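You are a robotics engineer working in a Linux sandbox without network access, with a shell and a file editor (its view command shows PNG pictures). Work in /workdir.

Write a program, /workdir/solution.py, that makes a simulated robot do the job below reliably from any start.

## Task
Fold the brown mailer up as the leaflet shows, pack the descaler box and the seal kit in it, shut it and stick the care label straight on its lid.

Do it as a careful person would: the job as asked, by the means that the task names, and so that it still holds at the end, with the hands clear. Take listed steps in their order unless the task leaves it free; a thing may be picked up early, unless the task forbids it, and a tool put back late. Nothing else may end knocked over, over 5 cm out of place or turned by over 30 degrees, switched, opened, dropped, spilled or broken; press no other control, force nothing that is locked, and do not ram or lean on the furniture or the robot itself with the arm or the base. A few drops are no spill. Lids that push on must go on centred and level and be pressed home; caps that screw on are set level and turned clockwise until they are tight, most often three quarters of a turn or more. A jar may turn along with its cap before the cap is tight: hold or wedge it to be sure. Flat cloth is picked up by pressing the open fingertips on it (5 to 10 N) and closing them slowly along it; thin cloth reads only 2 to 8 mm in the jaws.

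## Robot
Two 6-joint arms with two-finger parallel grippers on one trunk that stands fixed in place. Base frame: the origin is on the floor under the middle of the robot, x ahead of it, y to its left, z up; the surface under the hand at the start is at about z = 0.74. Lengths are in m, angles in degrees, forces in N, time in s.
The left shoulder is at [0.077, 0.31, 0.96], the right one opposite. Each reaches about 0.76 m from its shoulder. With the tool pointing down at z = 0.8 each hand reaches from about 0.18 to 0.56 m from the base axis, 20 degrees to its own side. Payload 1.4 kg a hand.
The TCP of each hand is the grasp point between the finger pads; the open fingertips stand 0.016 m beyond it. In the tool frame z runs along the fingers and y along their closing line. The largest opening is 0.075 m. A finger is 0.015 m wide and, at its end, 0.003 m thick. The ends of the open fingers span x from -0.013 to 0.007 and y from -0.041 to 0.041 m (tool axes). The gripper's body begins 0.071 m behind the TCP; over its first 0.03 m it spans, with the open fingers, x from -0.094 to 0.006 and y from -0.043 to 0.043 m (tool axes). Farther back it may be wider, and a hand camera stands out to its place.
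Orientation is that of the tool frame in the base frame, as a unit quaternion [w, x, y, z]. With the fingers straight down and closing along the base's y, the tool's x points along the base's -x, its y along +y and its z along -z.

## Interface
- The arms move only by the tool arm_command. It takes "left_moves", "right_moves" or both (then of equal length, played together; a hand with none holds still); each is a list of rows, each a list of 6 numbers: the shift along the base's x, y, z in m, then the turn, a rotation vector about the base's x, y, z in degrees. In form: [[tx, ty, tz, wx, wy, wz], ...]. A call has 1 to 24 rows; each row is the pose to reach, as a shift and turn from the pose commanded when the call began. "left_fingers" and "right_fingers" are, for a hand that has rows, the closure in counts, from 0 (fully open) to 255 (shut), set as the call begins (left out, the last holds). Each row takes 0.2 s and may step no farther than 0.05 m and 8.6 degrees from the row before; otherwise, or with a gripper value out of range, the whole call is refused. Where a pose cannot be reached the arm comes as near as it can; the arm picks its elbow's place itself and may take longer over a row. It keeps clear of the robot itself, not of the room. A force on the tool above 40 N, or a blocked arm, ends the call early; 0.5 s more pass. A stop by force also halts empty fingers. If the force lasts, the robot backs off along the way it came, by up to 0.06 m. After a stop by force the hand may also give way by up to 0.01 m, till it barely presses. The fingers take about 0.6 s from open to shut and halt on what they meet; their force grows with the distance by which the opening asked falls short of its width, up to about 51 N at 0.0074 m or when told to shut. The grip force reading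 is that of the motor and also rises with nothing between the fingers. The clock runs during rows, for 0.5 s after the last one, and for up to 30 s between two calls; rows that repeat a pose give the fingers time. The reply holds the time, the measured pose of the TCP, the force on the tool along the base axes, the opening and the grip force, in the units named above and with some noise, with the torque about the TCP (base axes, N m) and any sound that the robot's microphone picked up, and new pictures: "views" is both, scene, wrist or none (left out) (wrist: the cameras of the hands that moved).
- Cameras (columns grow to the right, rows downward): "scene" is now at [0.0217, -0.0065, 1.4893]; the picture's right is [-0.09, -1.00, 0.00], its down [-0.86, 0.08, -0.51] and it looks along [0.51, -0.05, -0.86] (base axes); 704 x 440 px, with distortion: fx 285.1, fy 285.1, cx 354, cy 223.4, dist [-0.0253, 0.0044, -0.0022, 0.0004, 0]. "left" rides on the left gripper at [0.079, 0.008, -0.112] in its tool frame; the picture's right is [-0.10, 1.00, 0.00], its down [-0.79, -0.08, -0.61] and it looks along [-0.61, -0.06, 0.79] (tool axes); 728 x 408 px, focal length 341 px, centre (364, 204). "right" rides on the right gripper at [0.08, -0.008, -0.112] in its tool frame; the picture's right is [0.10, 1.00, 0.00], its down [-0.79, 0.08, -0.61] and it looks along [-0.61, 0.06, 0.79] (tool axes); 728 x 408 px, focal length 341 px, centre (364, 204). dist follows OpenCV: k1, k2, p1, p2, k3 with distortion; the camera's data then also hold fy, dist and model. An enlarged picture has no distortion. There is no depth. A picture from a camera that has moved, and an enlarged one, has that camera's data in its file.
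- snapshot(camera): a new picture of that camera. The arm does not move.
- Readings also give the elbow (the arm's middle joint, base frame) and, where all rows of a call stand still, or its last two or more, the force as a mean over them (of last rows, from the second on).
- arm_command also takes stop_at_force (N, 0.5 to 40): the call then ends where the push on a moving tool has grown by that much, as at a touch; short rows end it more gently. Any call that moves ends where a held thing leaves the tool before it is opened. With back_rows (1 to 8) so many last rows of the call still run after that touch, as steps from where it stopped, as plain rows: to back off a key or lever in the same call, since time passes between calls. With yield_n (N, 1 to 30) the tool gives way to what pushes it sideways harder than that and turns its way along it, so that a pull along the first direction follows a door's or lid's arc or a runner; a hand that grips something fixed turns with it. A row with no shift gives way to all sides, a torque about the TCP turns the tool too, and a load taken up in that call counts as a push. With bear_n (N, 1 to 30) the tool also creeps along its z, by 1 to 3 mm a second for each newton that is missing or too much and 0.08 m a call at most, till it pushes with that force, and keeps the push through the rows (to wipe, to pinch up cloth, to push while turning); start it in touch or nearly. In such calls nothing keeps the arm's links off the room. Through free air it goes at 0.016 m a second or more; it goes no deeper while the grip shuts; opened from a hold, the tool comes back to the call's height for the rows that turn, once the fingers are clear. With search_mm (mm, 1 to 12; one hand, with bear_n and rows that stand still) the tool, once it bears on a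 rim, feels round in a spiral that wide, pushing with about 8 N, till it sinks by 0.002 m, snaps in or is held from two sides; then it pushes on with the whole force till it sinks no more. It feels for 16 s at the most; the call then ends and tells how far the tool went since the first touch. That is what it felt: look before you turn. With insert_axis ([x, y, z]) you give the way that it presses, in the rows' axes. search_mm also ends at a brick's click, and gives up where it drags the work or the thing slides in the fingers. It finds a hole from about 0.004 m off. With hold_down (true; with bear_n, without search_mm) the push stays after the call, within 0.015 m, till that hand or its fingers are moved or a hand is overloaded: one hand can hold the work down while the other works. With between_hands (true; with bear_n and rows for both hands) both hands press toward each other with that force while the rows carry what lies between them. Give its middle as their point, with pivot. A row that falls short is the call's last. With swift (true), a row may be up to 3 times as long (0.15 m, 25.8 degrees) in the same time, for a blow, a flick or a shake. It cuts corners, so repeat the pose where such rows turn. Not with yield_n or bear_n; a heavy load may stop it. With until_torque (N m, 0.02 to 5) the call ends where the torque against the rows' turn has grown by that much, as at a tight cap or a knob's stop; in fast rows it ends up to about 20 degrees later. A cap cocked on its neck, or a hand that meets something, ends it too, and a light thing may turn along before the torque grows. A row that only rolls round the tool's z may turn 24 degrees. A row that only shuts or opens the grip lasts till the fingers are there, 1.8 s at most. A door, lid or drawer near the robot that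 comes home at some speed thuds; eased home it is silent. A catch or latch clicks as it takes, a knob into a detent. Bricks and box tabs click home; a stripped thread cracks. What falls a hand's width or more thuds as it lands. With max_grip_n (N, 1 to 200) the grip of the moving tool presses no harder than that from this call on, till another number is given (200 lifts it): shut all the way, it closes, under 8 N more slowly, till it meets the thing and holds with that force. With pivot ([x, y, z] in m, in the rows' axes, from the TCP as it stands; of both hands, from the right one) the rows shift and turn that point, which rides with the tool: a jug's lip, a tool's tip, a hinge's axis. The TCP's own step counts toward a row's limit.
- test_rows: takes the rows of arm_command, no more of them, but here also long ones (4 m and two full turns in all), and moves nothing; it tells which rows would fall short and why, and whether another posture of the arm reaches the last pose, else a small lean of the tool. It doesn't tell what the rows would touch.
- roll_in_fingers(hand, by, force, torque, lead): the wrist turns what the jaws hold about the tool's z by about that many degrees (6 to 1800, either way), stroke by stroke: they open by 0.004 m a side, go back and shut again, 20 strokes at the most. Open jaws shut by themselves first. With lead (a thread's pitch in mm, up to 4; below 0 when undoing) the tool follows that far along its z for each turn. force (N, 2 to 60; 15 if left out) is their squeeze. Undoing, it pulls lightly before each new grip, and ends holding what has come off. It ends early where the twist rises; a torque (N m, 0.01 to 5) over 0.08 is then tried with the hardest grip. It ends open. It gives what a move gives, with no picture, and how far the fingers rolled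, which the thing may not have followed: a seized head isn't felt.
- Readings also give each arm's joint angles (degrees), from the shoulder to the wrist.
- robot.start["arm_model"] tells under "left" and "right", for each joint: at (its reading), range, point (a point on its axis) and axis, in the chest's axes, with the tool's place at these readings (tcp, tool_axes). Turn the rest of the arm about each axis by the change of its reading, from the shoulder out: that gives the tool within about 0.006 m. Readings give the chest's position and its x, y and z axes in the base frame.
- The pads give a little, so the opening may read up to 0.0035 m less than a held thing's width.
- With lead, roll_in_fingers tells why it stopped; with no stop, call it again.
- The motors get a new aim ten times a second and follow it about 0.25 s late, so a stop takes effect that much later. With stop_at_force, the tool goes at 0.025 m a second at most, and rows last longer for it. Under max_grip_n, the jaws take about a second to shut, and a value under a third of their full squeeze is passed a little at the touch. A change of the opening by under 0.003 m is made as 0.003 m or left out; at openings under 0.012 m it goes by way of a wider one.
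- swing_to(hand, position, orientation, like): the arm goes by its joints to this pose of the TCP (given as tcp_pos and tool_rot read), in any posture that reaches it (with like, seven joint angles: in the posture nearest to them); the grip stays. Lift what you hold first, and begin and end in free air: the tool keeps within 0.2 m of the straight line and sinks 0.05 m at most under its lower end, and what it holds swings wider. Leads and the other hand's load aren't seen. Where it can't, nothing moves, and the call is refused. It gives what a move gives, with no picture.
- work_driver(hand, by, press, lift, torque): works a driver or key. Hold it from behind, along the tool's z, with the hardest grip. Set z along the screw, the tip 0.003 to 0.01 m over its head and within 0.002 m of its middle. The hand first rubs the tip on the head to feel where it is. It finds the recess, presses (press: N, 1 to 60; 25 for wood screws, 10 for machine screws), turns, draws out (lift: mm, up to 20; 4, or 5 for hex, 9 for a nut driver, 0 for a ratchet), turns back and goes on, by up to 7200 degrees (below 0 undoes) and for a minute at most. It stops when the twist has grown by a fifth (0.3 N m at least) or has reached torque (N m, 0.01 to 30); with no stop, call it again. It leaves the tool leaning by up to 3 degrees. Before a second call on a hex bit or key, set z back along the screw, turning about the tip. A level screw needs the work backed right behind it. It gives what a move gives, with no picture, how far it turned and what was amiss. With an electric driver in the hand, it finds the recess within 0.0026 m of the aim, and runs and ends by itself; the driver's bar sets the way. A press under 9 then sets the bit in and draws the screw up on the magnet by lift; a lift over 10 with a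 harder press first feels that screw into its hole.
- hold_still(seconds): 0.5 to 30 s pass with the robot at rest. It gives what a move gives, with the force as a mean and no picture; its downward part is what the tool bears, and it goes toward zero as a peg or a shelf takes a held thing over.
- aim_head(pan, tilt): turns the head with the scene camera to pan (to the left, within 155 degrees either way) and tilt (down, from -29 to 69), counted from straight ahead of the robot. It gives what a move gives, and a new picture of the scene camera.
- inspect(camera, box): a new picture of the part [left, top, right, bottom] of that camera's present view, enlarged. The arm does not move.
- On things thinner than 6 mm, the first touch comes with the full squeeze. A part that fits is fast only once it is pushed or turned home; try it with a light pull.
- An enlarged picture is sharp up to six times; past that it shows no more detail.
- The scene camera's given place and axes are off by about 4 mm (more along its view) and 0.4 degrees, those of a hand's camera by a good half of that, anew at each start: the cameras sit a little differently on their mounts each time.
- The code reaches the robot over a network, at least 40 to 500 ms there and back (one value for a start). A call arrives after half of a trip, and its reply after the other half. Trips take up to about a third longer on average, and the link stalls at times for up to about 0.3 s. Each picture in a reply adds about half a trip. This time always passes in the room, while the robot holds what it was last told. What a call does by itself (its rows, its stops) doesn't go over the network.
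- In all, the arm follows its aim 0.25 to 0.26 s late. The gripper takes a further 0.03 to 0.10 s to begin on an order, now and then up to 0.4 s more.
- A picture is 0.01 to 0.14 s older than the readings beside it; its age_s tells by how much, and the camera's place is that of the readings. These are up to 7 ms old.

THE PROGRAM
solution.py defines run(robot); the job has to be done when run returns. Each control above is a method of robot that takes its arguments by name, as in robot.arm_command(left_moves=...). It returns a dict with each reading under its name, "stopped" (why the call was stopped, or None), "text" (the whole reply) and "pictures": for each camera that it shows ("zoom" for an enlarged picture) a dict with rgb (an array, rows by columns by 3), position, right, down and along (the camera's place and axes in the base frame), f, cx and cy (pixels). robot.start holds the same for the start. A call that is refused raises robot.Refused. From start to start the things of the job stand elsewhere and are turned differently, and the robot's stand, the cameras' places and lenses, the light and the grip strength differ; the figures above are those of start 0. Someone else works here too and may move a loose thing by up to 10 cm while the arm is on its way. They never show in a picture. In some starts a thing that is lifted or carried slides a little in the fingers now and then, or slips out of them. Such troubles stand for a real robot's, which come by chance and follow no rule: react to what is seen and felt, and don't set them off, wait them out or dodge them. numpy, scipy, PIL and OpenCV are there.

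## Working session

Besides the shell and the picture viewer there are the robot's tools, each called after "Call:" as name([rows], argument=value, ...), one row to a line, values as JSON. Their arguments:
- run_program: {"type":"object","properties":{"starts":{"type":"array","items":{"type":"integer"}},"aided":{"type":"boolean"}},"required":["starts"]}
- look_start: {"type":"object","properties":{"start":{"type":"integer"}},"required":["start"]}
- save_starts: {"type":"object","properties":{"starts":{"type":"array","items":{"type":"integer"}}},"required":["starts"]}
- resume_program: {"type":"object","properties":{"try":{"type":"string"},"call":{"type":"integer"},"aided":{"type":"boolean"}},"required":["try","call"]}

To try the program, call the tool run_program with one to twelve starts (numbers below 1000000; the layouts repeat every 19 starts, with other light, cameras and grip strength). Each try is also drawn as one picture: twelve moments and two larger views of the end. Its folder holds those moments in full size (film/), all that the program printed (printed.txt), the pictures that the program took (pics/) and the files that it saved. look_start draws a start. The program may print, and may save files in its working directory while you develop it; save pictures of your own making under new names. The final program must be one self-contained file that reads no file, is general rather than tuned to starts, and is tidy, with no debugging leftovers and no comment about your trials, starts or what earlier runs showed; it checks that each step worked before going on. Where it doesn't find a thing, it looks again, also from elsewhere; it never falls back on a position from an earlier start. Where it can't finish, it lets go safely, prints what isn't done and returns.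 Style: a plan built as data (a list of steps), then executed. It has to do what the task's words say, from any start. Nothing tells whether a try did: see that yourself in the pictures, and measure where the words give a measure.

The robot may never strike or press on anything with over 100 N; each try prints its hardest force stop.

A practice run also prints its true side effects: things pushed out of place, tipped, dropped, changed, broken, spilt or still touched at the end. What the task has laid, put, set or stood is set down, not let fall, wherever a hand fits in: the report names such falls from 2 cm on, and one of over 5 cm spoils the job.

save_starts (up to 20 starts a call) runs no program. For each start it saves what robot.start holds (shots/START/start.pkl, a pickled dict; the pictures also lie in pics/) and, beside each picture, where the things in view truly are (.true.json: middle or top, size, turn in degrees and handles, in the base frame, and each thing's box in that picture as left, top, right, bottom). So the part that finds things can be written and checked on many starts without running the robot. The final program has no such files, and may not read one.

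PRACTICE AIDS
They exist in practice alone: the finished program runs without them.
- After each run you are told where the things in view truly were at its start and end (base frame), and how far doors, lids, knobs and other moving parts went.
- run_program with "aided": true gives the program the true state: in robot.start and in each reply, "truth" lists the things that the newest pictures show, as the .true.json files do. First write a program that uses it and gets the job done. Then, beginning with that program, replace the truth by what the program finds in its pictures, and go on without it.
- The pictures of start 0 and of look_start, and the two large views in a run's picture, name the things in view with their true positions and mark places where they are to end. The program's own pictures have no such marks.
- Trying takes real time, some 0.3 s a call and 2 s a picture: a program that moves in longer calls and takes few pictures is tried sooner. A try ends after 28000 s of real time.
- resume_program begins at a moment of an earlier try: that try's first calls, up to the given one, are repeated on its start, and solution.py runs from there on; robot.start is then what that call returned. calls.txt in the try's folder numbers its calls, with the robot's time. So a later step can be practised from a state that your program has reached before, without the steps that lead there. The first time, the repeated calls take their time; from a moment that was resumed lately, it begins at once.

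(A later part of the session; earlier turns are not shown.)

Call:
run_program(starts=[0,3,5,9], aided=true)

```text
start 0: the program ran to its end; ended at 1566 s after 604 calls; force stops 0; side effects: cs box left dust is still touched; cs box left roll is still touched; picture: runs/078_start0/film.png
truly, at the start (base frame, m): brown mailer middle [0.326, -0.061, 0.741], turned -56.0 degrees; descaler box middle [0.409, 0.203, 0.757], turned -75.0 degrees; brown mailer inside top [0.329, -0.058, 0.742], turned -56.0 degrees; seal kit middle [0.489, 0.228, 0.757], turned -70.0 degrees; care label middle [0.295, -0.404, 0.815], turned -91.0 degrees; brown mailer front wall middle [0.264, -0.102, 0.741], turned to 0.0 degrees (shut 90.0, open 0.0); brown mailer right front ear middle [0.32, -0.183, 0.741], turned to -0.0 degrees (shut 90.0, open 0.0); brown mailer right outer wall middle [0.387, -0.152, 0.741], turned to -0.0 degrees (shut 90.0, open 0.0); brown mailer right wall top middle [0.405, -0.178, 0.741], turned to -0.0 degrees (shut 90.0, open 0.0); brown mailer right inner wall middle [0.422, -0.203, 0.741], turned to -0.0 degrees (shut 90.0, open 0.0); brown mailer right back ear middle [0.441, -0.101, 0.741], turned to 0.0 degrees (shut 90.0, open 0.0); brown mailer back wall middle [0.388, -0.019, 0.741], turned to -0.0 degrees (shut 90.0, open 0.0); brown mailer left front ear middle [0.21, -0.02, 0.741], turned to -0.0 degrees (shut 90.0, open 0.0); brown mailer left outer wall middle [0.264, 0.03, 0.741], turned to -0.0 degrees (shut 90.0, open 0.0); brown mailer left back ear middle [0.331, 0.062, 0.741], turned to 0.0 degrees (shut 90.0, open 0.0); brown mailer left wall top middle [0.247, 0.056, 0.741], turned to -0.0 degrees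 (shut 90.0, open 0.0)
truly, at the end (base frame, m): brown mailer middle [0.316, -0.064, 0.741], turned -62.0 degrees; descaler box middle [0.341, -0.102, 0.751], turned 32.0 degrees; brown mailer inside top [0.32, -0.062, 0.742], turned -62.0 degrees; seal kit middle [0.308, -0.04, 0.751], turned 27.0 degrees; care label middle [0.295, -0.404, 0.815], turned -91.0 degrees; brown mailer left wall top middle [0.279, 0.005, 0.799], turned to 95.3 degrees (shut 90.0, open 0.0); brown mailer left inner wall middle [0.281, 0.003, 0.77], turned to 84.0 degrees (shut 90.0, open 0.0); brown mailer left outer wall middle [0.278, 0.007, 0.77], turned to 89.6 degrees (shut 90.0, open 0.0); brown mailer left back ear middle [0.302, 0.017, 0.768], turned to 89.4 degrees (shut 90.0, open 0.0); brown mailer left lid wing middle [0.302, 0.033, 0.843], turned to 19.2 degrees (shut 90.0, open 0.0); brown mailer front wall middle [0.276, -0.086, 0.77], turned to 89.6 degrees (shut 90.0, open 0.0); brown mailer lid middle [0.352, -0.045, 0.844], turned to 6.1 degrees (shut 90.0, open 0.0); brown mailer back wall middle [0.357, -0.043, 0.77], turned to 90.5 degrees (shut 90.0, open 0.0); brown mailer right lid wing middle [0.401, -0.124, 0.845], turned to -17.5 degrees (shut 90.0, open 0.0); brown mailer tuck flap middle [0.345, -0.049, 0.914], turned to 1.0 degrees (shut 90.0, open 0.0); brown mailer right wall top middle [0.354, -0.134, 0.799], turned to 89.6 degrees (shut 90.0, open 0.0)
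truly, parts that move: brown mailer front wall turns from 90 (shut) to 0 (open) degrees: 0 at the start, 0 to 153.3 on the way, 89.6 at the end; brown mailer right front ear turns from 90 (shut) to 0 (open) degrees: -0 at the start, -27.5 to 168.2 on the way, 89.8 at the end; brown mailer right outer wall turns from 90 (shut) to 0 (open) degrees: -0 at the start, -0.2 to 90.5 on the way, 89.6 at the end; brown mailer right wall top turns from 90 (shut) to 0 (open) degrees: -0 at the start, -0 to 102.7 on the way, 89.6 at the end; brown mailer right inner wall turns from 90 (shut) to 0 (open) degrees: -0 at the start, -0 to 110.8 on the way, 89.7 at the end; brown mailer right back ear turns from 90 (shut) to 0 (open) degrees: 0 at the start, -29.3 to 168.6 on the way, 89.9 at the end; brown mailer back wall turns from 90 (shut) to 0 (open) degrees: -0 at the start, -0 to 153.5 on the way, 90.5 at the end; brown mailer left front ear turns from 90 (shut) to 0 (open) degrees: -0 at the start, -27.5 to 170.2 on the way, 89.4 at the end
0/84
descaler box -33 0.93 4.8 [  1.1  -4.8 269.5]
  #567 [369.4 -55.6 -87.3] e[-1.6  7.4 -0.3] s0.57 lwt=90/95 liw=90/84
descaler box in tray at [23.8  2.4  0. ]

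[23] pack the seal kit  #569 [369.6 -54.7 -87.7] e[-1.4  8.3 -0.7] s0.50 lwt=90/95 liw=90/84
seal kit -33 0.88 5.7 [  3.4  -3.6 269.5]
  #584 [367.5 -50.9 -89.3] e[-1.5  6.1 -0.3] s0.58 lwt=90/95 liw=90/84
seal kit in tray at [-28.4   3.8   0. ]

[24] fold in the left lid wing  #587 [367.2 -50.5 -89. ] e[-1.8  6.5  0. ] s0.54 rlw=-13/-9 lwt=90/95
  #593 [340.9 -68.8 -72.7] e[0.9 6.2 0.3] s0.56 lid=2/2 llw=10/8 lwt=90/95
  #599 [317.  -74.1 -58. ] e[ 1.   6.9 -0. ] s0.45 lid=8/6 llw=97/21 lwt=90/95

[25] fold in the right lid wing   ! 601 left hand out of reach, approached as far as the arm can: row 14 (row 14: the arm would meet the robot's body; short by 0.004 m and 1.0 degrees)
MOVED
  #40 brown mailer [18. -3.  0.] near 112 in slide the blank to where both hands reach it
  #49 brown mailer [10. -1.  0.] near 111 in slide the blank to where both hands reach it
  #582 descaler box [  3. -15.   0.] near 65 in pack the seal kit
  #589 brown mailer [  3. -20.   5.] near 108 in fold in the left lid wing
  #589 descaler box [  0. -20.   2.] near 70 in fold in the left lid wing
  #589 seal kit [  8. -20.   6.] near 129 in fold in the left lid wing
  #591 brown mailer [-32.   2.  -5.] near 107 in fold in the left lid wing
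  #591 descaler box [-17.   6.  -2.] near 70 in fold in the left lid wing
  #591 seal kit [-42.   3.  -6.] near 129 in fold in the left lid wing
  #595 brown mailer [15. -4. 16.] near 104 in fold in the left lid wing
  #595 descaler box [10. -8.  7.] near 67 in fold in the left lid wing
  #595 seal kit [21. -8. 21.] near 122 in fold in the left lid wing
  #597 brown mailer [-39.  -3. -16.] near 106 in fold in the left lid wing
  #597 descaler box [-23.   7.  -7.] near 68 in fold in the left lid wing
  #597 seal kit [-50.  -3. -21.] near 125 in fold in the left lid wing
  #600 brown mailer [ 0. 17.  0.] near 218 in fold in the right lid wing
  #600 descaler box [-2. 15.  0.] near 210 in fold in the right lid wing
  #600 seal kit [ 2. 17.  0.] near 192 in fold in the right lid wing

 
 
 
 
 
 
 
 
 
 
 
 
 
 
 
 
 
 
 
 
 
 
 
 
 
 TROUBLE in [25] fold in the right lid wing: a hand fell short of its path calls 601 real 916 sim 1562.3 clicks 2 box [316. -64. -62.] seal [-25.   4.  11.] y89 t0 desc [45.  4. 11.] y94 t0 care [ 290. -178.   75.] y-29 t0 lid=6 lwt=95 rlw=-18 liw=84 llw=19

start 3: the program ran to its end; ended at 605 s after 214 calls; force stops 0; side effects: cs box left side is still touched; picture: runs/078_start3/film.png
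truly, at the start (base frame, m): brown mailer middle [0.454, -0.038, 0.741], turned -109.0 degrees; descaler box middle [0.484, 0.392, 0.757], turned -164.0 degrees; brown mailer inside top [0.458, -0.039, 0.742], turned -109.0 degrees; seal kit middle [0.51, 0.312, 0.757], turned -159.0 degrees; care label middle [0.539, -0.341, 0.815], turned -83.0 degrees; brown mailer right front ear middle [0.353, -0.106, 0.741], turned to -0.0 degrees (shut 90.0, open 0.0); brown mailer right wall top middle [0.408, -0.171, 0.741], turned to -0.0 degrees (shut 90.0, open 0.0); brown mailer right outer wall middle [0.418, -0.141, 0.741], turned to -0.0 degrees (shut 90.0, open 0.0); brown mailer right inner wall middle [0.398, -0.2, 0.741], turned to -0.0 degrees (shut 90.0, open 0.0); brown mailer front wall middle [0.383, -0.013, 0.741], turned to 0.0 degrees (shut 90.0, open 0.0); brown mailer right back ear middle [0.491, -0.154, 0.741], turned to 0.0 degrees (shut 90.0, open 0.0); brown mailer left front ear middle [0.417, 0.079, 0.741], turned to -0.0 degrees (shut 90.0, open 0.0); brown mailer back wall middle [0.525, -0.062, 0.741], turned to -0.0 degrees (shut 90.0, open 0.0); brown mailer left outer wall middle [0.49, 0.066, 0.741], turned to -0.0 degrees (shut 90.0, open 0.0); brown mailer left wall top middle [0.5, 0.096, 0.741], turned to -0.0 degrees (shut 90.0, open 0.0); brown mailer left inner wall middle [0.51, 0.125, 0.741], turned to -0.0 degrees (shut 90.0, open 0.0)
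truly, at the end (base frame, m): brown mailer middle [0.402, 0.013, 0.741], turned -94.0 degrees; descaler box middle [0.484, 0.392, 0.757], turned -164.0 degrees; brown mailer inside top [0.406, 0.013, 0.742], turned -94.0 degrees; seal kit middle [0.51, 0.312, 0.757], turned -159.0 degrees; care label middle [0.539, -0.341, 0.815], turned -83.0 degrees; brown mailer left wall top middle [0.411, 0.154, 0.741], turned to 6.0 degrees (shut 90.0, open 0.0); brown mailer left outer wall middle [0.409, 0.123, 0.741], turned to -0.1 degrees (shut 90.0, open 0.0); brown mailer left inner wall middle [0.412, 0.183, 0.749], turned to 9.3 degrees (shut 90.0, open 0.0); brown mailer left front ear middle [0.358, 0.113, 0.768], turned to -14.3 degrees (shut 90.0, open 0.0); brown mailer left back ear middle [0.456, 0.108, 0.768], turned to -1.9 degrees (shut 90.0, open 0.0); brown mailer left lid wing middle [0.459, 0.103, 0.844], turned to 0.0 degrees (shut 90.0, open 0.0); brown mailer right inner wall middle [0.391, -0.158, 0.749], turned to 7.0 degrees (shut 90.0, open 0.0); brown mailer right lid wing middle [0.451, -0.084, 0.844], turned to -8.1 degrees (shut 90.0, open 0.0); brown mailer right wall top middle [0.393, -0.128, 0.741], turned to 7.7 degrees (shut 90.0, open 0.0); brown mailer front wall middle [0.357, 0.016, 0.77], turned to 92.0 degrees (shut 90.0, open 0.0); brown mailer right front ear middle [0.346, -0.081, 0.768], turned to -14.3 degrees (shut 90.0, open 0.0)
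truly, parts that move: brown mailer right front ear turns from 90 (shut) to 0 (open) degrees: -0 at the start, -29.5 to -0 on the way, -14.3 at the end; brown mailer right wall top turns from 90 (shut) to 0 (open) degrees: -0 at the start, -0 to 22.6 on the way, 7.7 at the end; brown mailer right outer wall turns from 90 (shut) to 0 (open) degrees: -0 at the start, -0 to 1.6 on the way, 0 at the end; brown mailer right inner wall turns from 90 (shut) to 0 (open) degrees: -0 at the start, -0 to 21.2 on the way, 7 at the end; brown mailer front wall turns from 90 (shut) to 0 (open) degrees: 0 at the start, 0 to 153.8 on the way, 92 at the end; brown mailer right back ear turns from 90 (shut) to 0 (open) degrees: 0 at the start, -15.1 to 0.1 on the way, -1.9 at the end; brown mailer left front ear turns from 90 (shut) to 0 (open) degrees: -0 at the start, -29.5 to 1.4 on the way, -14.3 at the end; brown mailer back wall turns from 90 (shut) to 0 (open) degrees: -0 at the start, -0 to 148.1 on the way, 86.8 at the end
-0.7 -1.  -0.4] s0.80 
  #54 [399.3  10.1 -95.4] e[-0.7 -0.9 -0.4] s0.80 
  goal [399.  13. -94.] [44.2 19.5 32. ] [18.  22.  39.4 18.6] [ 61.6  53.1  19.4 115.3] 0.47 now 0.58

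[5] measure the arms cal 0.4>0.2 cal 1.3>1.0 cal 1.2>0.7 cal X cal 1.6>0.9 cal 1.2>0.6 cal 0.9>0.5 cal 0.4>0.1 cal 1.2>0.9  #78 [399.3  10.1 -95.4] e[-0.7 -0.9 -0.4] s0.80 
 cal 0.7>0.1 cal 2.0>0.9 cal 1.3>0.9 cal X cal 1.4>0.7 cal 5.3>4.1 cal 3.1>0.9 cal 0.7>0.4 cal 0.9>0.7  #101 [399.3  10.1 -95.4] e[-0.7 -0.9 -0.4] s0.80 

[6] bring the hands to the blank
[7] pry up the left side flap  #105 [399.2  10.  -95.4] e[-0.8 -1.  -0.4] s0.65 
  #115 [399.3  10.  -95.4] e[-0.7 -1.  -0.4] s0.65 lwt=0/6 liw=17/10

[8] pry up the right side flap  #118 [399.1  10.1 -95.3] e[-0.9 -1.9 -0.3] s0.65 lwt=0/6 liw=18/10
  #128 [398.9  10.4 -95.3] e[-1.1 -1.6 -0.3] s0.63 rwt=0/8 riw=17/7 lwt=0/6 liw=18/10

[9] pry up the front wall  #136 [398.9  10.4 -95.3] e[-1.1 -1.6 -0.3] s0.63 fw=17/12 rwt=0/8 riw=17/7 lwt=0/6 liw=18/10

[10] pry up the right lid wing  #146 [398.9  10.5 -95.1] e[-1.1 -1.5 -0.1] s0.64 fw=17/12 rlw=24/nan rwt=0/8 riw=17/7 lwt=0/6 liw=18/10

[11] raise the lid  #150 [398.8  10.7 -95.2] e[-1.2 -1.3 -0.2] s0.62 fw=17/12 rwt=0/8 riw=17/7 lwt=0/6
  #159 [399.7  10.8 -94.8] e[-1.3 -1.2  0.2] s0.55 fw=17/12 bw=33/34 rlw=21/30 lwt=0/6 liw=14/10

[12] fold up the back wall  #163 [399.   11.1 -94.8] e[-1.  -1.9  0.2] s0.63 rlw=21/29 lwt=0/6 liw=14/10
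  #169 [398.7  11.5 -94.8] e[-1.3 -1.5  0.2] s0.70 bw=87/87 lid=2/nan rbe=-1/nan rlw=29/28 rwt=0/8 riw=16/7 lbe=2/-2 lwt=0/6

[13] straighten the right lid wing  #178 [398.5  11.5 -94.9] e[-1.5 -1.5  0.1] s0.69 bw=87/87 lid=2/nan rlw=-9/-8 rwt=0/8 riw=15/7 lwt=0/6

[14] fold up the front wall  #189 [400.4  11.4 -94. ] e[-1.6 -1.6 -0. ] s0.62 fw=-20/90 rfe=-0/-10 rwt=0/8 riw=15/7 lfe=-69/-10 lwt=0/6
  #200 [400.5  11.6 -93.9] e[-1.5 -1.4  0.1] s0.66 fw=-20/92 rfe=-2/-14 rwt=0/8 riw=15/7 lfe=-12/-14 lwt=0/6
  #211 [400.7  11.7 -93.7] e[-1.3 -1.3  0.3] s0.64 fw=-11/92 rfe=1/-14 rwt=0/8 riw=14/7 lfe=-18/-14 lwt=0/6
MOVED
  #38 brown mailer [-47.  44.   0.] near 104 in slide the blank to where both hands reach it

 
 
 
 
 
 
 
 
 
 
 
 
 
 
 
 
 
 
 
 
 
 
 
 
 
 TROUBLE in [14] fold up the front wall: the front wall does not stay where it was folded calls 211 real 298 sim 602.2 clicks 0 box [402.  13. -94.] seal [-306.   87.   17.] y-65 t0 desc [-384.   55.   17.] y-70 t0 care [344. 161.  75.] y11 t0 rfe=-14 rwt=8 riw=7 lfe=-14 lwt=6 liw=9 rlw=-8

start 5: the program ran to its end; ended at 976 s after 354 calls; force stops 0; side effects: cs box right side is still touched; cs box right roll is still touched; picture: runs/078_start5/film.png
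truly, at the start (base frame, m): brown mailer middle [0.375, 0.059, 0.741], turned -96.0 degrees; descaler box middle [0.374, 0.29, 0.759], turned -8.0 degrees; brown mailer inside top [0.379, 0.058, 0.742], turned -96.0 degrees; seal kit middle [0.382, 0.373, 0.758], turned -3.0 degrees; care label middle [0.474, -0.271, 0.815], turned -115.0 degrees; brown mailer right front ear middle [0.292, -0.03, 0.741], turned to -0.0 degrees (shut 90.0, open 0.0); brown mailer right outer wall middle [0.363, -0.05, 0.741], turned to -0.0 degrees (shut 90.0, open 0.0); brown mailer right wall top middle [0.36, -0.082, 0.741], turned to 0.0 degrees (shut 90.0, open 0.0); brown mailer right inner wall middle [0.356, -0.112, 0.741], turned to 0.0 degrees (shut 90.0, open 0.0); brown mailer front wall middle [0.301, 0.067, 0.741], turned to 0.0 degrees (shut 90.0, open 0.0); brown mailer right back ear middle [0.437, -0.047, 0.741], turned to -0.0 degrees (shut 90.0, open 0.0); care set board middle [0.378, 0.331, 0.745], turned -6.0 degrees; brown mailer left front ear middle [0.314, 0.165, 0.741], turned to -0.0 degrees (shut 90.0, open 0.0); brown mailer left inner wall middle [0.395, 0.23, 0.741], turned to -0.1 degrees (shut 90.0, open 0.0); brown mailer left wall top middle [0.391, 0.199, 0.741], turned to -0.1 degrees (shut 90.0, open 0.0); brown mailer left outer wall middle [0.388, 0.168, 0.741], turned to 0.1 degrees (shut 90.0, open 0.0)
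truly, at the end (base frame, m): brown mailer middle [0.376, 0.031, 0.741], turned -91.0 degrees; descaler box middle [0.379, -0.001, 0.751], turned 0.0 degrees; brown mailer inside top [0.38, 0.031, 0.742], turned -91.0 degrees; seal kit middle [0.379, 0.054, 0.751], turned 0.0 degrees; care label middle [0.474, -0.271, 0.815], turned -115.0 degrees; brown mailer right wall top middle [0.374, -0.047, 0.799], turned to 90.2 degrees (shut 90.0, open 0.0); brown mailer right front ear middle [0.347, -0.047, 0.768], turned to 90.2 degrees (shut 90.0, open 0.0); brown mailer right outer wall middle [0.374, -0.049, 0.77], turned to 90.4 degrees (shut 90.0, open 0.0); brown mailer right inner wall middle [0.374, -0.044, 0.771], turned to 89.1 degrees (shut 90.0, open 0.0); brown mailer right lid wing middle [0.425, -0.064, 0.844], turned to -8.1 degrees (shut 90.0, open 0.0); brown mailer front wall middle [0.33, 0.032, 0.77], turned to 89.8 degrees (shut 90.0, open 0.0); brown mailer lid middle [0.424, 0.03, 0.844], turned to -1.5 degrees (shut 90.0, open 0.0); brown mailer back wall middle [0.422, 0.03, 0.77], turned to 89.4 degrees (shut 90.0, open 0.0); brown mailer left wall top middle [0.378, 0.11, 0.799], turned to 92.6 degrees (shut 90.0, open 0.0); brown mailer left lid wing middle [0.405, 0.098, 0.845], turned to 103.2 degrees (shut 90.0, open 0.0); brown mailer tuck flap middle [0.426, 0.03, 0.914], turned to 0.7 degrees (shut 90.0, open 0.0)
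truly, parts that move: brown mailer right front ear turns from 90 (shut) to 0 (open) degrees: -0 at the start, -24.3 to 169.1 on the way, 90.2 at the end; brown mailer right outer wall turns from 90 (shut) to 0 (open) degrees: -0 at the start, -0.4 to 90.5 on the way, 90.4 at the end; brown mailer right wall top turns from 90 (shut) to 0 (open) degrees: 0 at the start, 0 to 102.9 on the way, 90.2 at the end; brown mailer right inner wall turns from 90 (shut) to 0 (open) degrees: 0 at the start, 0 to 104.6 on the way, 89.1 at the end; brown mailer front wall turns from 90 (shut) to 0 (open) degrees: 0 at the start, 0 to 151.5 on the way, 89.8 at the end; brown mailer right back ear turns from 90 (shut) to 0 (open) degrees: -0 at the start, -13.3 to 166.4 on the way, 90.4 at the end; brown mailer left front ear turns from 90 (shut) to 0 (open) degrees: -0 at the start, -24.3 to 167.7 on the way, 89.4 at the end; brown mailer left inner wall turns from 90 (shut) to 0 (open) degrees: -0.1 at the start, -0.1 to 110.5 on the way, 86.6 at the end
69.4  30.  -88.5] e[2.4 2.  0.5] s0.83 bw=86/86 lid=1/nan rlw=-9/-8

[14] fold up the front wall  #210 [370.8  30.  -88.2] e[3.8 2.  0.8] s0.70 fw=90/90 rfe=-11/-10 lfe=-11/-10

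[15] fold in the right back ear  #220 [370.2  30.  -88.2] e[ 3.2  2.  -0.2] s0.72 bw=76/nan rbe=94/nan riw=17/12

[16] fold in the right front ear  #227 [370.1  29.9 -88.2] e[ 3.1  1.9 -0.2] s0.67 fw=88/84 rfe=95/nan riw=17/12

[17] fold in the left back ear  #230 [370.5  29.9 -88.3] e[ 3.5  1.9 -0.3] s0.67 fw=89/84
  #240 [370.7  30.1 -88.4] e[ 3.7  2.1 -0.4] s0.66 fw=89/84 bw=77/nan lfe=-15/-10 lbe=94/nan

[18] fold in the left front ear  #247 [370.6  30.2 -88.3] e[ 3.6  2.2 -0.3] s0.68 fw=84/85 lfe=95/nan

[19] set the back wall upright  #252 [370.6  30.2 -88.3] e[ 3.6  2.2 -0.3] s0.66 bw=87/87 lid=1/nan

[20] roll the left side wall  #255 [370.4  30.9 -88.5] e[3.4 1.9 0.5] s0.51 
   ! 267 heard: click
  #271 [373.3  31.  -90.4] e[ 5.3  2.  -0.4] s0.43 bw=90/85 lid=-7/-2 rfe=95/101

[21] roll the right side wall  #274 [376.3  33.2 -91.9] e[3.3 1.2 0.1] s0.50 
   ! 286 heard: click
  #290 [374.6  31.9 -91.5] e[0.6 0.9 0.5] s0.46 

[22] pack the descaler box  #292 [377.4  31.9 -92.1] e[ 3.4  0.9 -0.1] s0.49 
descaler box -33 0.99 6.0 [  5.6   1.3 265.9]
  #307 [379.  29. -91.] e[ 3.  1. -0.] s0.50 
descaler box in tray at [25.4  2.9  0. ]

[23] pack the seal kit  #309 [376.7  29.1 -91.1] e[ 0.7  1.1 -0.1] s0.54 
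seal kit -33 1.0 -98.5 [4598.4 1183.2  106.2]
seal kit -33 0.99 6.9 [  5.6   1.5 264.9]
  #330 [377.8  30.  -91.7] e[2.8 1.  0.3] s0.53 
seal kit in tray at [-23.5   3.6   0. ]

[24] fold in the left lid wing  #333 [378.2  32.  -92. ] e[ 3.2  3.  -0. ] s0.50 
  #339 [375.5  32.1 -90.8] e[1.5 2.1 0.2] s0.46 lid=-2/-2 rlw=-13/-8 llw=-98/99
  #345 [376.1  33.3 -91.1] e[ 1.1  2.3 -0.1] s0.58 lid=-2/-2 rlw=-14/-8 llw=-93/102
  #351 [376.6  33.4 -91. ] e[ 0.6  2.4 -0. ] s0.53 lid=-2/-2 rlw=-14/-8 llw=-98/103
MOVED
  #43 descaler box [ 2. 15. -1.] near 52 in free the blank
  #43 seal kit [ 3. 15. -1.] near 135 in free the blank
  #43 care set board [ 2. 15.  0.] near 94 in free the blank
  #56 brown mailer [ -7. -23.   0.] near 106 in slide the blank to where both hands reach it

 
 
 
 
 
 
 
 
 
 
 
 
 
 
 
 
 
 
 
 
 
 
 
 
 
 TROUBLE in [24] fold in the left lid wing: the left lid wing does not stay where it was folded calls 351 real 574 sim 972.9 clicks 2 box [376.  31. -91.] seal [-23.   3.  11.] y91 t0 desc [32.  4. 11.] y91 t0 care [300. 103.  75.] y-24 t0 llw=103 rlw=-8

start 9: the program ran to its end; ended at 1391 s after 551 calls; force stops 0; side effects: cs box left roll is still touched; picture: runs/078_start9/film.png
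truly, at the start (base frame, m): brown mailer middle [0.472, -0.019, 0.741], turned 130.0 degrees; descaler box middle [0.483, 0.251, 0.757], turned 53.0 degrees; brown mailer inside top [0.469, -0.022, 0.742], turned 130.0 degrees; seal kit middle [0.414, 0.298, 0.757], turned 58.0 degrees; care label middle [0.521, -0.323, 0.815], turned -98.0 degrees; brown mailer right inner wall middle [0.361, 0.112, 0.741], turned to -0.0 degrees (shut 90.0, open 0.0); brown mailer right wall top middle [0.381, 0.089, 0.741], turned to -0.0 degrees (shut 90.0, open 0.0); brown mailer right outer wall middle [0.401, 0.065, 0.741], turned to -0.0 degrees (shut 90.0, open 0.0); care set board middle [0.449, 0.274, 0.744], turned 56.0 degrees; brown mailer right front ear middle [0.465, 0.103, 0.741], turned to -0.0 degrees (shut 90.0, open 0.0); brown mailer right back ear middle [0.353, 0.009, 0.741], turned to 0.0 degrees (shut 90.0, open 0.0); brown mailer tuck flap middle [0.304, -0.161, 0.741], turned to -0.0 degrees (shut 90.0, open 0.0); brown mailer lid middle [0.358, -0.115, 0.741], turned to -0.0 degrees (shut 90.0, open 0.0); brown mailer right lid wing middle [0.298, -0.044, 0.741], turned to 0.0 degrees (shut 90.0, open 0.0); brown mailer left lid wing middle [0.419, -0.187, 0.741], turned to 0.0 degrees (shut 90.0, open 0.0); brown mailer back wall middle [0.415, -0.068, 0.741], turned to -0.0 degrees (shut 90.0, open 0.0)
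truly, at the end (base frame, m): brown mailer middle [0.405, -0.009, 0.741], turned -90.0 degrees; descaler box middle [0.41, -0.041, 0.751], turned 1.0 degrees; brown mailer inside top [0.409, -0.009, 0.742], turned -90.0 degrees; seal kit middle [0.41, 0.017, 0.751], turned 1.0 degrees; care label middle [0.521, -0.323, 0.815], turned -98.0 degrees; brown mailer left wall top middle [0.404, 0.069, 0.799], turned to 95.4 degrees (shut 90.0, open 0.0); brown mailer left outer wall middle [0.404, 0.071, 0.77], turned to 90.4 degrees (shut 90.0, open 0.0); brown mailer left inner wall middle [0.404, 0.066, 0.77], turned to 83.8 degrees (shut 90.0, open 0.0); brown mailer left lid wing middle [0.432, 0.06, 0.845], turned to 98.6 degrees (shut 90.0, open 0.0); brown mailer left back ear middle [0.431, 0.069, 0.768], turned to 90.3 degrees (shut 90.0, open 0.0); brown mailer front wall middle [0.359, -0.01, 0.77], turned to 90.4 degrees (shut 90.0, open 0.0); brown mailer lid middle [0.453, -0.009, 0.844], turned to -1.4 degrees (shut 90.0, open 0.0); brown mailer back wall middle [0.451, -0.009, 0.77], turned to 89.4 degrees (shut 90.0, open 0.0); brown mailer right wall top middle [0.405, -0.088, 0.799], turned to 91.3 degrees (shut 90.0, open 0.0); brown mailer right lid wing middle [0.433, -0.077, 0.845], turned to 103.2 degrees (shut 90.0, open 0.0); brown mailer tuck flap middle [0.455, -0.009, 0.914], turned to 1.0 degrees (shut 90.0, open 0.0)
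truly, parts that move: brown mailer right inner wall turns from 90 (shut) to 0 (open) degrees: -0 at the start, -0 to 111.1 on the way, 88 at the end; brown mailer right wall top turns from 90 (shut) to 0 (open) degrees: -0 at the start, -0 to 102.5 on the way, 91.3 at the end; brown mailer right outer wall turns from 90 (shut) to 0 (open) degrees: -0 at the start, -2.9 to 90.5 on the way, 89.6 at the end; brown mailer right front ear turns from 90 (shut) to 0 (open) degrees: -0 at the start, -27.5 to 172 on the way, 90 at the end; brown mailer right back ear turns from 90 (shut) to 0 (open) degrees: 0 at the start, -13.7 to 164.7 on the way, 89.6 at the end; brown mailer tuck flap turns from 90 (shut) to 0 (open) degrees: -0 at the start, -1.1 to 3.1 on the way, 1 at the end; brown mailer lid turns from 90 (shut) to 0 (open) degrees: -0 at the start, -7 to 6.3 on the way, -1.4 at the end; brown mailer right lid wing turns from 90 (shut) to 0 (open) degrees: 0 at the start, -37.2 to 172 on the way, 103.2 at the end
18] fold in the left front ear  #436 [392.9  -0.9 -88.8] e[-6.1  6.1  0.2] s0.88 fw=84/85 rwt=0/5 lfe=95/nan lwt=0/8 liw=17/8

[19] set the back wall upright  #441 [392.9  -0.8 -88.8] e[-6.1  6.2  0.2] s0.84 bw=87/87 lid=1/nan rwt=0/5 lwt=0/8 liw=17/8

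[20] roll the left side wall  #444 [393.4  -0.7 -89.2] e[-5.6  6.3 -0.2] s0.69 fw=84/91 rwt=0/5 liw=17/8
   ! 459 heard: click
  #463 [392.7   0.3 -89.2] e[-5.3  7.3 -0.2] s0.49 lid=-9/-2 rfe=96/102

[21] roll the right side wall  #466 [396.5  -1.1 -88.6] e[-4.5  6.9  1.4] s0.42 riw=16/7 lwt=90/97 liw=90/84
   ! 478 heard: click
  #482 [396.5  -1.3 -89.4] e[-5.5  5.7  0.6] s0.59 lwt=90/97 liw=90/84

[22] pack the descaler box  #484 [396.6  -1.6 -89.6] e[-5.4  5.4  0.4] s0.69 lwt=90/95 liw=90/84
descaler box -33 0.98 6.2 [ 3.8  5.  92.4]
  #500 [396.9  -3.4 -89.1] e[-6.1  4.6 -0.1] s0.69 lwt=90/95 liw=90/84
descaler box in tray at [25.9  4.5  0. ]

[23] pack the seal kit  #502 [396.9  -3.4 -89.1] e[-6.1  4.6 -0.1] s0.69 lwt=90/95 liw=90/84
seal kit -33 0.97 6.5 [ 3.6  6.1 91.3]
  #518 [397.6  -4.1 -89.8] e[-5.4  4.9  0.2] s0.70 lwt=90/95 liw=90/84
seal kit in tray at [-26.6   5.6   0. ]

[24] fold in the left lid wing  #521 [397.7  -2.7 -90.1] e[-5.3  6.3 -0.1] s0.70 lwt=90/95
  #527 [398.   -2.7 -89.5] e[-6.   6.3  0.5] s0.65 lid=-2/-2 llw=98/99 lwt=90/95

[25] fold in the right lid wing  #530 [398.   -3.4 -89.4] e[-6.   4.6  0.6] s0.71 lwt=90/95 liw=90/84
  #536 [398.4  -3.7 -89.4] e[-5.6  5.3  0.6] s0.73 lid=-2/-1 rlw=-101/98 lwt=90/95 liw=90/84
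  #542 [398.8  -3.2 -89.4] e[-6.2  5.8  0.6] s0.78 lid=-2/-1 rlw=-102/102 lwt=90/95 liw=90/84
  #548 [399.1  -3.4 -89.5] e[-5.9  5.6  0.5] s0.75 lid=-2/-1 rlw=-101/103 lwt=90/95 liw=90/84
MOVED
  #38 brown mailer [-18.   6.   0.] near 129 in slide the blank to where both hands reach it
  #46 brown mailer [-34.   7.   0.] near 84 in slide the blank to where both hands reach it
  #58 brown mailer [-33.  -5.   0.] near 83 in slide the blank to where both hands reach it
  #66 brown mailer [-18.  11.   0.] near 114 in slide the blank to where both hands reach it
  #87 brown mailer [  6. -12.   0.] near 119 in slide the blank to where both hands reach it

 
 
 
 
 
 
 
 
 
 
 
 
 
 
 
 
 
 
 
 
 
 
 
 
 
 TROUBLE in [25] fold in the right lid wing: the right lid wing does not stay where it was folded calls 548 real 837 sim 1388.0 clicks 2 box [405.  -9. -90.] seal [-26.   5.  11.] y91 t0 desc [32.  5. 11.] y91 t0 care [314. 116.  75.] y-8 t0 rlw=103 llw=99 lwt=95 liw=84
```

```bash
cd /workdir && cat tools/lg.py tools/vl.py tools/L.py | head -80; grep -v "^ *$" runs/078_start0/printed.txt | cut -c1-170 | head -120
```

```text
# lg.py run[.start] from to : per-call log with the true angles that changed
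exec(open('/workdir/tools/L.py').read())
D=dev(sys.argv[1]); a,b=int(sys.argv[2]),int(sys.argv[3]); said={}; SHORT=lambda n:''.join(w[0] for w in n.split()) if ' ' in n else n
looks=D['looks']; prev=None
for n,step,name,k,r,meas,goal in D['log']:
    t={x['name']:x for x in r.get('truth') or []}; ta=tang(t); ch={q:v for q,v in ta.items() if abs(v-said.get(q,0))>1.9}; said.update(ch)
    f=[Frame(*l['out'][0]) for l in looks if l['call']<=n]; m=t.get('brown mailer')
    if a<=n<=b and name=='arm_command':
        f=f[-1] if f else AHEAD; o=f'#{n}'
        for s in HAND:
            if prev is None or np.abs(goal[s][0]-prev[s][0]).max()>.01 or f'{HAND[s]}_fingers' in k:
                p=meas[s][0]+meas[s][1]@FINGERTIP; g=goal[s][0]+goal[s][1]@FINGERTIP
                o+=f" {HAND[s][0]}{f.into(p).round().astype(int)}e{((p-g)@f.axes).round().astype(int)}w{r[HAND[s]+'_grip_width']*1000:.0f}"
        o+=' '+' '.join(f'{SHORT(q)}={v:.0f}' for q,v in ch.items())
        if m:
            key=(*m['centre'],m['yaw'],m['tilt'])
            if key!=said.get('m'): o+=f" @{np.array(m['centre'])*1000-(0,0,741)} {m['yaw']} t{m['tilt']}"; said['m']=key
        print(re.sub(' +',' ',o))
    prev=goal
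# vl.py run call [call...]  (negative = from the end); raw with r suffix
exec(open('/workdir/tools/L.py').read())
D=dev(sys.argv[1]); ims=[]; names=[]
for a in sys.argv[2:]:
    raw=a.endswith('r'); k=int(a.rstrip('r')); l=D['looks'][k] if k<0 else [l for l in D['looks'] if l['call']==k][0]; v=vw(l)
    ims.append(draw(v,[] if raw else mailer_faces(Frame(*l['out'][0]),l['out'][1]))); names.append(l['call'])
montage(ims,2,'/workdir/scratch/m.png',1.0,names)
import pickle,sys,glob,os
src=''.join(open(f).read() for f in sorted(glob.glob('/workdir/src/[a-y]_*.py'))); exec(src)
np.set_printoptions(precision=1,suppress=True,linewidth=200)
sys.path.insert(0,'/workdir/tools'); from montage import montage
def rundir(r):
    n,_,s=str(r).partition("."); return sorted(glob.glob(f"/workdir/runs/{int(n):03d}_start"+(s or "*")))[0]
def dev(r): return pickle.load(open(rundir(r)+'/dev.pkl','rb'))
def vw(l): return View(cv2.imdecode(l['view'][0],1),*l['view'][1:])
def draw(v,faces,col=(0,0,255),im=None):
    im=v.rgb[...,::-1].copy() if im is None else im
    for f in faces: cv2.polylines(im,[np.int32((v.project(f)-.5)*8)],True,col,1,cv2.LINE_AA,3)
    return im
def tang(t): return {n:t['brown mailer '+n]['now'] for n in PANELS if 'now' in t.get('brown mailer '+n,{})}
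[0] find the blank  #5 [326.3 -56.5 -56. ] e[0.3 4.5 0. ] s0.94 
[1] true up the scene camera  #10 [326.4 -53.3 -56.1] e[ 0.4  7.7 -0.1] s0.95 
[2] measure the arms roughly cal 11.9>0.2 cal 4.8>0.5 cal 1.0>0.2 cal 1.5>0.2  #22 [326.5 -53.3 -56.1] e[ 0.5  7.7 -0.1] s0.96 
 cal 13.6>0.1 cal 4.9>0.2 cal 1.3>0.2 cal 3.2>1.0  #34 [326.4 -53.3 -56.1] e[ 0.4  7.7 -0.1] s0.95 
[3] free the blankboard [ 368.4  197.9 -163.1] 0.0
[4] slide the blank to where both hands reach it  goal [365. -56. -90.] [  2.4 135.   75.2] [21.1 -2.5 12.3 -4.1] [58.2 21.8  3.  70.4] 5.44 now 129.39
  #43 [347.6 -54.1 -78.3] e[ 0.6  7.9 -0.3] s0.97 
  #52 [358.  -54.9 -85.1] e[ 0.   7.1 -0.1] s0.97 
  #61 [359.  -55.1 -85.7] e[-0.   7.9  0.3] s0.97 
  #70 [359.  -55.3 -85.9] e[0.  7.7 0.1] s0.97 
  #79 [359.2 -55.5 -86. ] e[0.2 7.5 0. ] s0.97 
  #88 [359.2 -55.6 -86. ] e[ 0.2  7.4 -0. ] s0.97 
  #97 [359.3 -55.6 -86.1] e[ 0.3  7.4 -0.1] s0.97 
  #106 [359.8 -55.6 -86.3] e[ 0.8  7.4 -0.3] s0.97 
  #115 [359.8 -55.6 -86.4] e[ 0.8  7.4 -0.4] s0.97 
  #124 [360.1 -55.7 -86.5] e[ 0.1  7.3 -0.5] s0.97 
  #128 [360.1 -55.7 -86.5] e[ 0.1  7.3 -0.5] s0.98 
  goal [365. -56. -90.] [  2.4 135.   71.2] [21.1 -2.5 12.3 -4.1] [58.2 21.8  6.3 70.4] 5.20 now 7.32
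  #137 [360.7 -55.7 -86.9] e[0.7 7.3 0.1] s0.97 
  #146 [360.8 -55.9 -86.9] e[0.8 7.1 0.1] s0.97 
  #155 [361.2 -55.9 -87.1] e[ 0.2  7.1 -0.1] s0.97 
  #164 [361.5 -56.  -87.3] e[ 0.5  7.  -0.3] s0.97 
  #173 [361.7 -56.1 -87.3] e[ 0.7  7.9 -0.3] s0.97 
  #182 [361.9 -56.3 -87.4] e[ 0.9  7.7 -0.4] s0.97 
  #191 [361.8 -56.5 -87.6] e[ 0.8  7.5 -0.6] s0.97 
  #200 [362.  -56.5 -87.7] e[-0.   7.5  0.3] s0.97 
  #209 [362.  -56.4 -87.8] e[0.  7.6 0.2] s0.97 
  #218 [362.2 -56.3 -87.8] e[0.2 7.7 0.2] s0.97 
  #222 [362.1 -56.3 -87.8] e[0.1 7.7 0.2] s0.97 
  goal [365. -56. -90.] [  2.4 135.   71.2] [21.1 -2.5 12.3 -4.1] [58.2 21.8 11.4 70.4] 4.99 now 6.81
  #231 [362.2 -56.2 -87.9] e[0.2 7.8 0.1] s0.97 
  #240 [362.4 -56.2 -87.9] e[0.4 7.8 0.1] s0.97 
  #249 [362.4 -56.2 -88. ] e[0.4 7.8 0. ] s0.97 
  #258 [362.6 -56.2 -88. ] e[0.6 7.8 0. ] s0.97 
  #267 [362.6 -56.2 -88. ] e[0.6 7.8 0. ] s0.97 
  #276 [362.7 -56.1 -88. ] e[0.7 7.9 0. ] s0.97 
  #285 [362.8 -56.  -88. ] e[0.8 8.  0. ] s0.97 
  #294 [362.8 -55.9 -88. ] e[ 0.8  7.1 -0. ] s0.96 
  #303 [362.9 -55.9 -88.1] e[ 0.9  7.1 -0.1] s0.97 
  #312 [362.9 -55.9 -88.1] e[-0.1  7.1 -0.1] s0.97 
  #316 [362.9 -55.8 -88.1] e[-0.1  7.2 -0.1] s0.97 
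  goal [375. -68. -90.] [  8.6 145.   81.2] [ 14.6   1.5  12.3 -11.4] [56.9 31.8  6.5 74.2] 5.87 now 6.83
[5] measure the arms cal 1.1>0.8 cal 1.6>0.7 cal 1.9>1.4 cal 1.8>1.4 cal 2.1>1.1 cal 0.5>0.3 cal 1.6>1.1 cal 0.9>0.6  #335 [362.9 -55.8 -88.1] e[-0.1  7.2 -0.1] s0.97 
 cal 1.3>0.8 cal 1.3>0.6 cal 0.5>0.4 cal 0.8>0.7 cal 1.7>0.8 cal 1.7>0.8 cal 1.5>0.9 cal 0.5>0.3  #357 [362.9 -55.8 -88.1] e[-0.1  7.2 -0.1] s0.97 
[6] bring the hands to the blank
[7] pry up the left side flap  #361 [362.9 -55.8 -88.1] e[-0.1  7.2 -0.1] s0.82 
  #371 [362.8 -56.1 -88. ] e[0.8 7.9 0. ] s0.77 lwt=0/6 liw=16/12
[8] pry up the right side flap  #374 [362.6 -55.9 -88. ] e[0.6 8.1 0. ] s0.81 lwt=0/6 liw=18/12
  #384 [362.7 -56.  -88. ] e[0.7 8.  0. ] s0.77 rwt=0/10 riw=19/6 lwt=0/6 liw=18/12
[9] pry up the front wall  #395 [363.8 -56.3 -87.5] e[ 0.8  7.7 -0.5] s0.76 fw=-0/0 rwt=0/10 riw=18/6 lwt=0/6 liw=18/11
  #406 [364.7 -56.7 -87. ] e[ 0.7  7.3 -0. ] s0.75 fw=5/9 rwt=0/10 riw=18/6 lwt=0/6 liw=18/11
  #417 [365.9 -57.  -86.4] e[ 0.9  7.  -0.4] s0.70 fw=21/23 rwt=0/10 riw=18/6 lwt=0/6 liw=18/11
[10] pry up the right lid wing  #427 [366.2 -57.  -86.2] e[ 0.2  7.  -0.2] s0.67 rlw=25/nan rwt=0/9 riw=18/6 lwt=0/6 liw=17/11
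[11] raise the lid  #431 [366.1 -57.5 -86.1] e[ 0.1  7.5 -0.1] s0.63 rwt=0/9 riw=17/6 lwt=0/6 liw=17/11
  #440 [366.3 -57.9 -85.9] e[0.3 7.1 0.1] s0.60 bw=33/34 rlw=15/29 lwt=0/6 liw=16/11
[12] fold up the back wall  #444 [365.3 -56.8 -86. ] e[ 0.3  7.2 -0. ] s0.72 rlw=15/29 lwt=0/6
  #450 [365.8 -56.5 -85.9] e[0.8 7.5 0.1] s0.76 bw=91/92 lid=2/nan rbe=-13/nan rlw=28/28 rwt=0/9 riw=16/6 lbe=-9/-13 lwt=0/6
[13] straighten the right lid wing  #459 [366.2 -56.7 -86. ] e[1.2 7.3 0. ] s0.73 bw=91/91 lid=0/nan rlw=-9/-9 rwt=0/9 riw=16/6 lwt=0/6
[14] fold up the front wall  #470 [367.  -56.7 -85.8] e[1.  7.3 0.2] s0.68 fw=94/91 rfe=-15/nan rwt=0/9 riw=15/6 lfe=-15/-13 lbe=-9/-13 lwt=0/6
[15] fold in the right back ear  #480 [367.  -56.8 -85.8] e[1.  7.2 0.2] s0.71 bw=84/84 rbe=94/nan rwt=0/9 riw=15/6 lwt=0/6
[16] fold in the right front ear  #487 [366.6 -56.8 -85.9] e[0.6 7.2 0.1] s0.59 fw=84/84 rfe=95/nan rwt=0/9 riw=16/6 lwt=0/6
[17] fold in the left back ear  #490 [366.6 -56.9 -86. ] e[ 0.6  7.1 -0. ] s0.59 rwt=0/9 riw=14/6 lwt=0/6 liw=16/11
  #500 [366.5 -56.9 -86.1] e[ 0.5  7.1 -0.1] s0.60 bw=84/nan rwt=0/9 riw=14/6 lbe=86/nan lwt=0/6 liw=16/11
[18] fold in the left front ear  #507 [366.4 -57.1 -86.1] e[ 0.4  6.9 -0.1] s0.63 fw=84/85 rwt=0/9 riw=14/6 lfe=95/nan lwt=0/6 liw=16/11
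[19] set the back wall upright  #512 [366.3 -57.  -86.1] e[ 0.3  7.  -0.1] s0.62 bw=88/88 lid=0/nan rwt=0/9 riw=14/6 lwt=0/6 liw=16/11
[20] roll the left side wall  #515 [366.5 -57.1 -86.3] e[ 0.5  7.9 -0.3] s0.42 rwt=0/9 lbe=86/97 liw=16/11
   ! 527 heard: click
  #531 [368.9 -55.5 -87.1] e[ 1.9  8.5 -1.1] s0.42 
[21] roll the right side wall  #534 [370.  -57.2 -86.8] e[1.  7.8 0.2] s0.30 riw=15/5 lwt=90/97 liw=90/83
   ! 546 heard: click
  #550 [369.1 -56.5 -87. ] e[-0.9  6.5  0. ] s0.41 lwt=90/97 liw=90/83
[22] pack the descaler box  #552 [369.7 -54.6 -87.8] e[-1.3  8.4 -0.8] s0.51 lwt=90/95 liw=90/84
descaler box -33 0.93 4.8 [  1.1  -4.8 269.5]
  #567 [369.4 -55.6 -87.3] e[-1.6  7.4 -0.3] s0.57 lwt=90/95 liw=90/84
descaler box in tray at [23.8  2.4  0. ]
[23] pack the seal kit  #569 [369.6 -54.7 -87.7] e[-1.4  8.3 -0.7] s0.50 lwt=90/95 liw=90/84
seal kit -33 0.88 5.7 [  3.4  -3.6 269.5]
  #584 [367.5 -50.9 -89.3] e[-1.5  6.1 -0.3] s0.58 lwt=90/95 liw=90/84
seal kit in tray at [-28.4   3.8   0. ]
[24] fold in the left lid wing  #587 [367.2 -50.5 -89. ] e[-1.8  6.5  0. ] s0.54 rlw=-13/-9 lwt=90/95
  #593 [340.9 -68.8 -72.7] e[0.9 6.2 0.3] s0.56 lid=2/2 llw=10/8 lwt=90/95
  #599 [317.  -74.1 -58. ] e[ 1.   6.9 -0. ] s0.45 lid=8/6 llw=97/21 lwt=90/95
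[25] fold in the right lid wing   ! 601 left hand out of reach, approached as far as the arm can: row 14 (row 14: the arm would meet the robot's body; short by 0.004 m an
MOVED
  #40 brown mailer [18. -3.  0.] near 112 in slide the blank to where both hands reach it
  #49 brown mailer [10. -1.  0.] near 111 in slide the blank to where both hands reach it
  #582 descaler box [  3. -15.   0.] near 65 in pack the seal kit
  #589 brown mailer [  3. -20.   5.] near 108 in fold in the left lid wing
  #589 descaler box [  0. -20.   2.] near 70 in fold in the left lid wing
  #589 seal kit [  8. -20.   6.] near 129 in fold in the left lid wing
  #591 brown mailer [-32.   2.  -5.] near 107 in fold in the left lid wing
  #591 descaler box [-17.   6.  -2.] near 70 in fold in the left lid wing
  #591 seal kit [-42.   3.  -6.] near 129 in fold in the left lid wing
  #595 brown mailer [15. -4. 16.] near 104 in fold in the left lid wing
  #595 descaler box [10. -8.  7.] near 67 in fold in the left lid wing
  #595 seal kit [21. -8. 21.] near 122 in fold in the left lid wing
  #597 brown mailer [-39.  -3. -16.] near 106 in fold in the left lid wing
  #597 descaler box [-23.   7.  -7.] near 68 in fold in the left lid wing
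  #597 seal kit [-50.  -3. -21.] near 125 in fold in the left lid wing
  #600 brown mailer [ 0. 17.  0.] near 218 in fold in the right lid wing
  #600 descaler box [-2. 15.  0.] near 210 in fold in the right lid wing
  #600 seal kit [ 2. 17.  0.] near 192 in fold in the right lid wing
 TROUBLE in [25] fold in the right lid wing: a hand fell short of its path calls 601 real 916 sim 1562.3 clicks 2 box [316. -64. -62.] seal [-25.   4.  11.] y89 t0 desc [
```

```bash
cd /workdir && python3 tools/lg.py 78.0 582 600; python3 tools/lg.py 78.0 385 417; python3 tools/vl.py 78.0 584r 587r 593r 599r
```

```text
#582 l[-31 6 8]e[-3 -1 -1]w55 @[369. -57. 0.] -89.0 t0
#583 l[-191 -19 116]e[-1 1 1]w55 
#586 r[ 84 -14 59]e[ 5 -2 -2]w0 
#588 l[-167 73 115]e[-2 1 0]w0 
#589 l[-47 68 124]e[-14 19 15]w0 lid=4 rlw=-22 llw=20 @[372. -77. 5.] -93.0 t3
#590 lwt=95 @[372. -78. 5.] -93.0 t3
#591 l[-102 0 110]e[-2 0 0]w0 rlw=-12 llw=8 @[340. -76. 0.] -73.0 t0
#592 l[-191 -20 115]e[-1 0 0]w0 bw=91 lid=2 @[340. -75. 0.] -73.0 t0
#594 l[-165 74 116]e[0 2 1]w0 
#595 l[-37 69 131]e[-3 21 22]w0 lid=12 rlw=-44 llw=42 @[355. -79. 16.] -82.0 t12
#596 
#597 l[-103 1 111]e[-3 1 1]w0 lid=6 rlw=-18 llw=21 @[316. -82. 0.] -58.0 t0
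#598 l[-192 -21 114]e[-2 -1 -1]w0 @[316. -81. 0.] -58.0 t0
#600 r[190 -22 119]e[ 0 -2 4]w0 @[316. -64. 0.] -62.0 t0
#385 r[191 -21 118]e[ 1 -1 3]w75 @[362. -64. 0.] -88.0 t0
#386 r[ 51 -78 20]e[ 1 -2 3]w75 
#387 r[ 51 -71 2]e[ 1 -1 0]w75 
#388 r[ 53 -71 3]e[ 3 -2 1]w75 @[363. -64. 0.] -88.0 t0
#389 r[ 50 -39 37]e[ 0 22 9]w75 
#390 r[ 55 -71 3]e[ 5 -1 1]w75 
#391 r[ 51 -33 49]e[ 1 16 6]w75 @[363. -64. 0.] -87.0 t0
#392 r[ 54 -76 14]e[4 0 4]w75 
#393 r[ 54 -76 84]e[ 4 -1 4]w75 
#394 r[192 -22 118]e[ 2 -2 3]w75 
#396 r[191 -21 119]e[ 1 -1 4]w75 
#397 r[ 52 -79 19]e[ 2 -2 2]w75 
#398 r[ 52 -71 2]e[ 2 -1 0]w75 
#399 r[ 53 -71 4]e[ 3 -1 2]w75 @[364. -64. 0.] -87.0 t0
#400 r[ 48 -42 36]e[-2 19 8]w75 
#401 r[ 54 -69 3]e[4 0 1]w75 
#402 r[ 46 -36 50]e[-4 14 7]w75 fw=9
#403 r[ 53 -76 13]e[3 0 3]w75 
#404 r[ 54 -75 86]e[4 1 6]w75 
#405 r[191 -22 118]e[ 1 -2 3]w75 
#407 r[190 -21 119]e[ 0 -1 4]w75 
#408 r[ 51 -78 19]e[ 1 -2 2]w75 
#409 r[ 52 -71 2]e[2 0 0]w75 
#410 r[ 52 -70 3]e[ 2 -1 1]w75 fw=11 @[365. -64. 0.] -87.0 t0
#411 r[ 52 -52 31]e[2 9 4]w75 fw=38
#412 r[ 54 -72 2]e[ 4 -3 0]w75 fw=16
#413 r[ 52 -44 45]e[2 6 3]w75 fw=50 @[365. -64. 0.] -86.0 t0
#414 r[ 53 -76 14]e[ 3 -1 4]w75 fw=23
#415 r[ 53 -76 82]e[3 0 2]w75 
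#416 r[192 -22 118]e[ 2 -2 3]w75 
```

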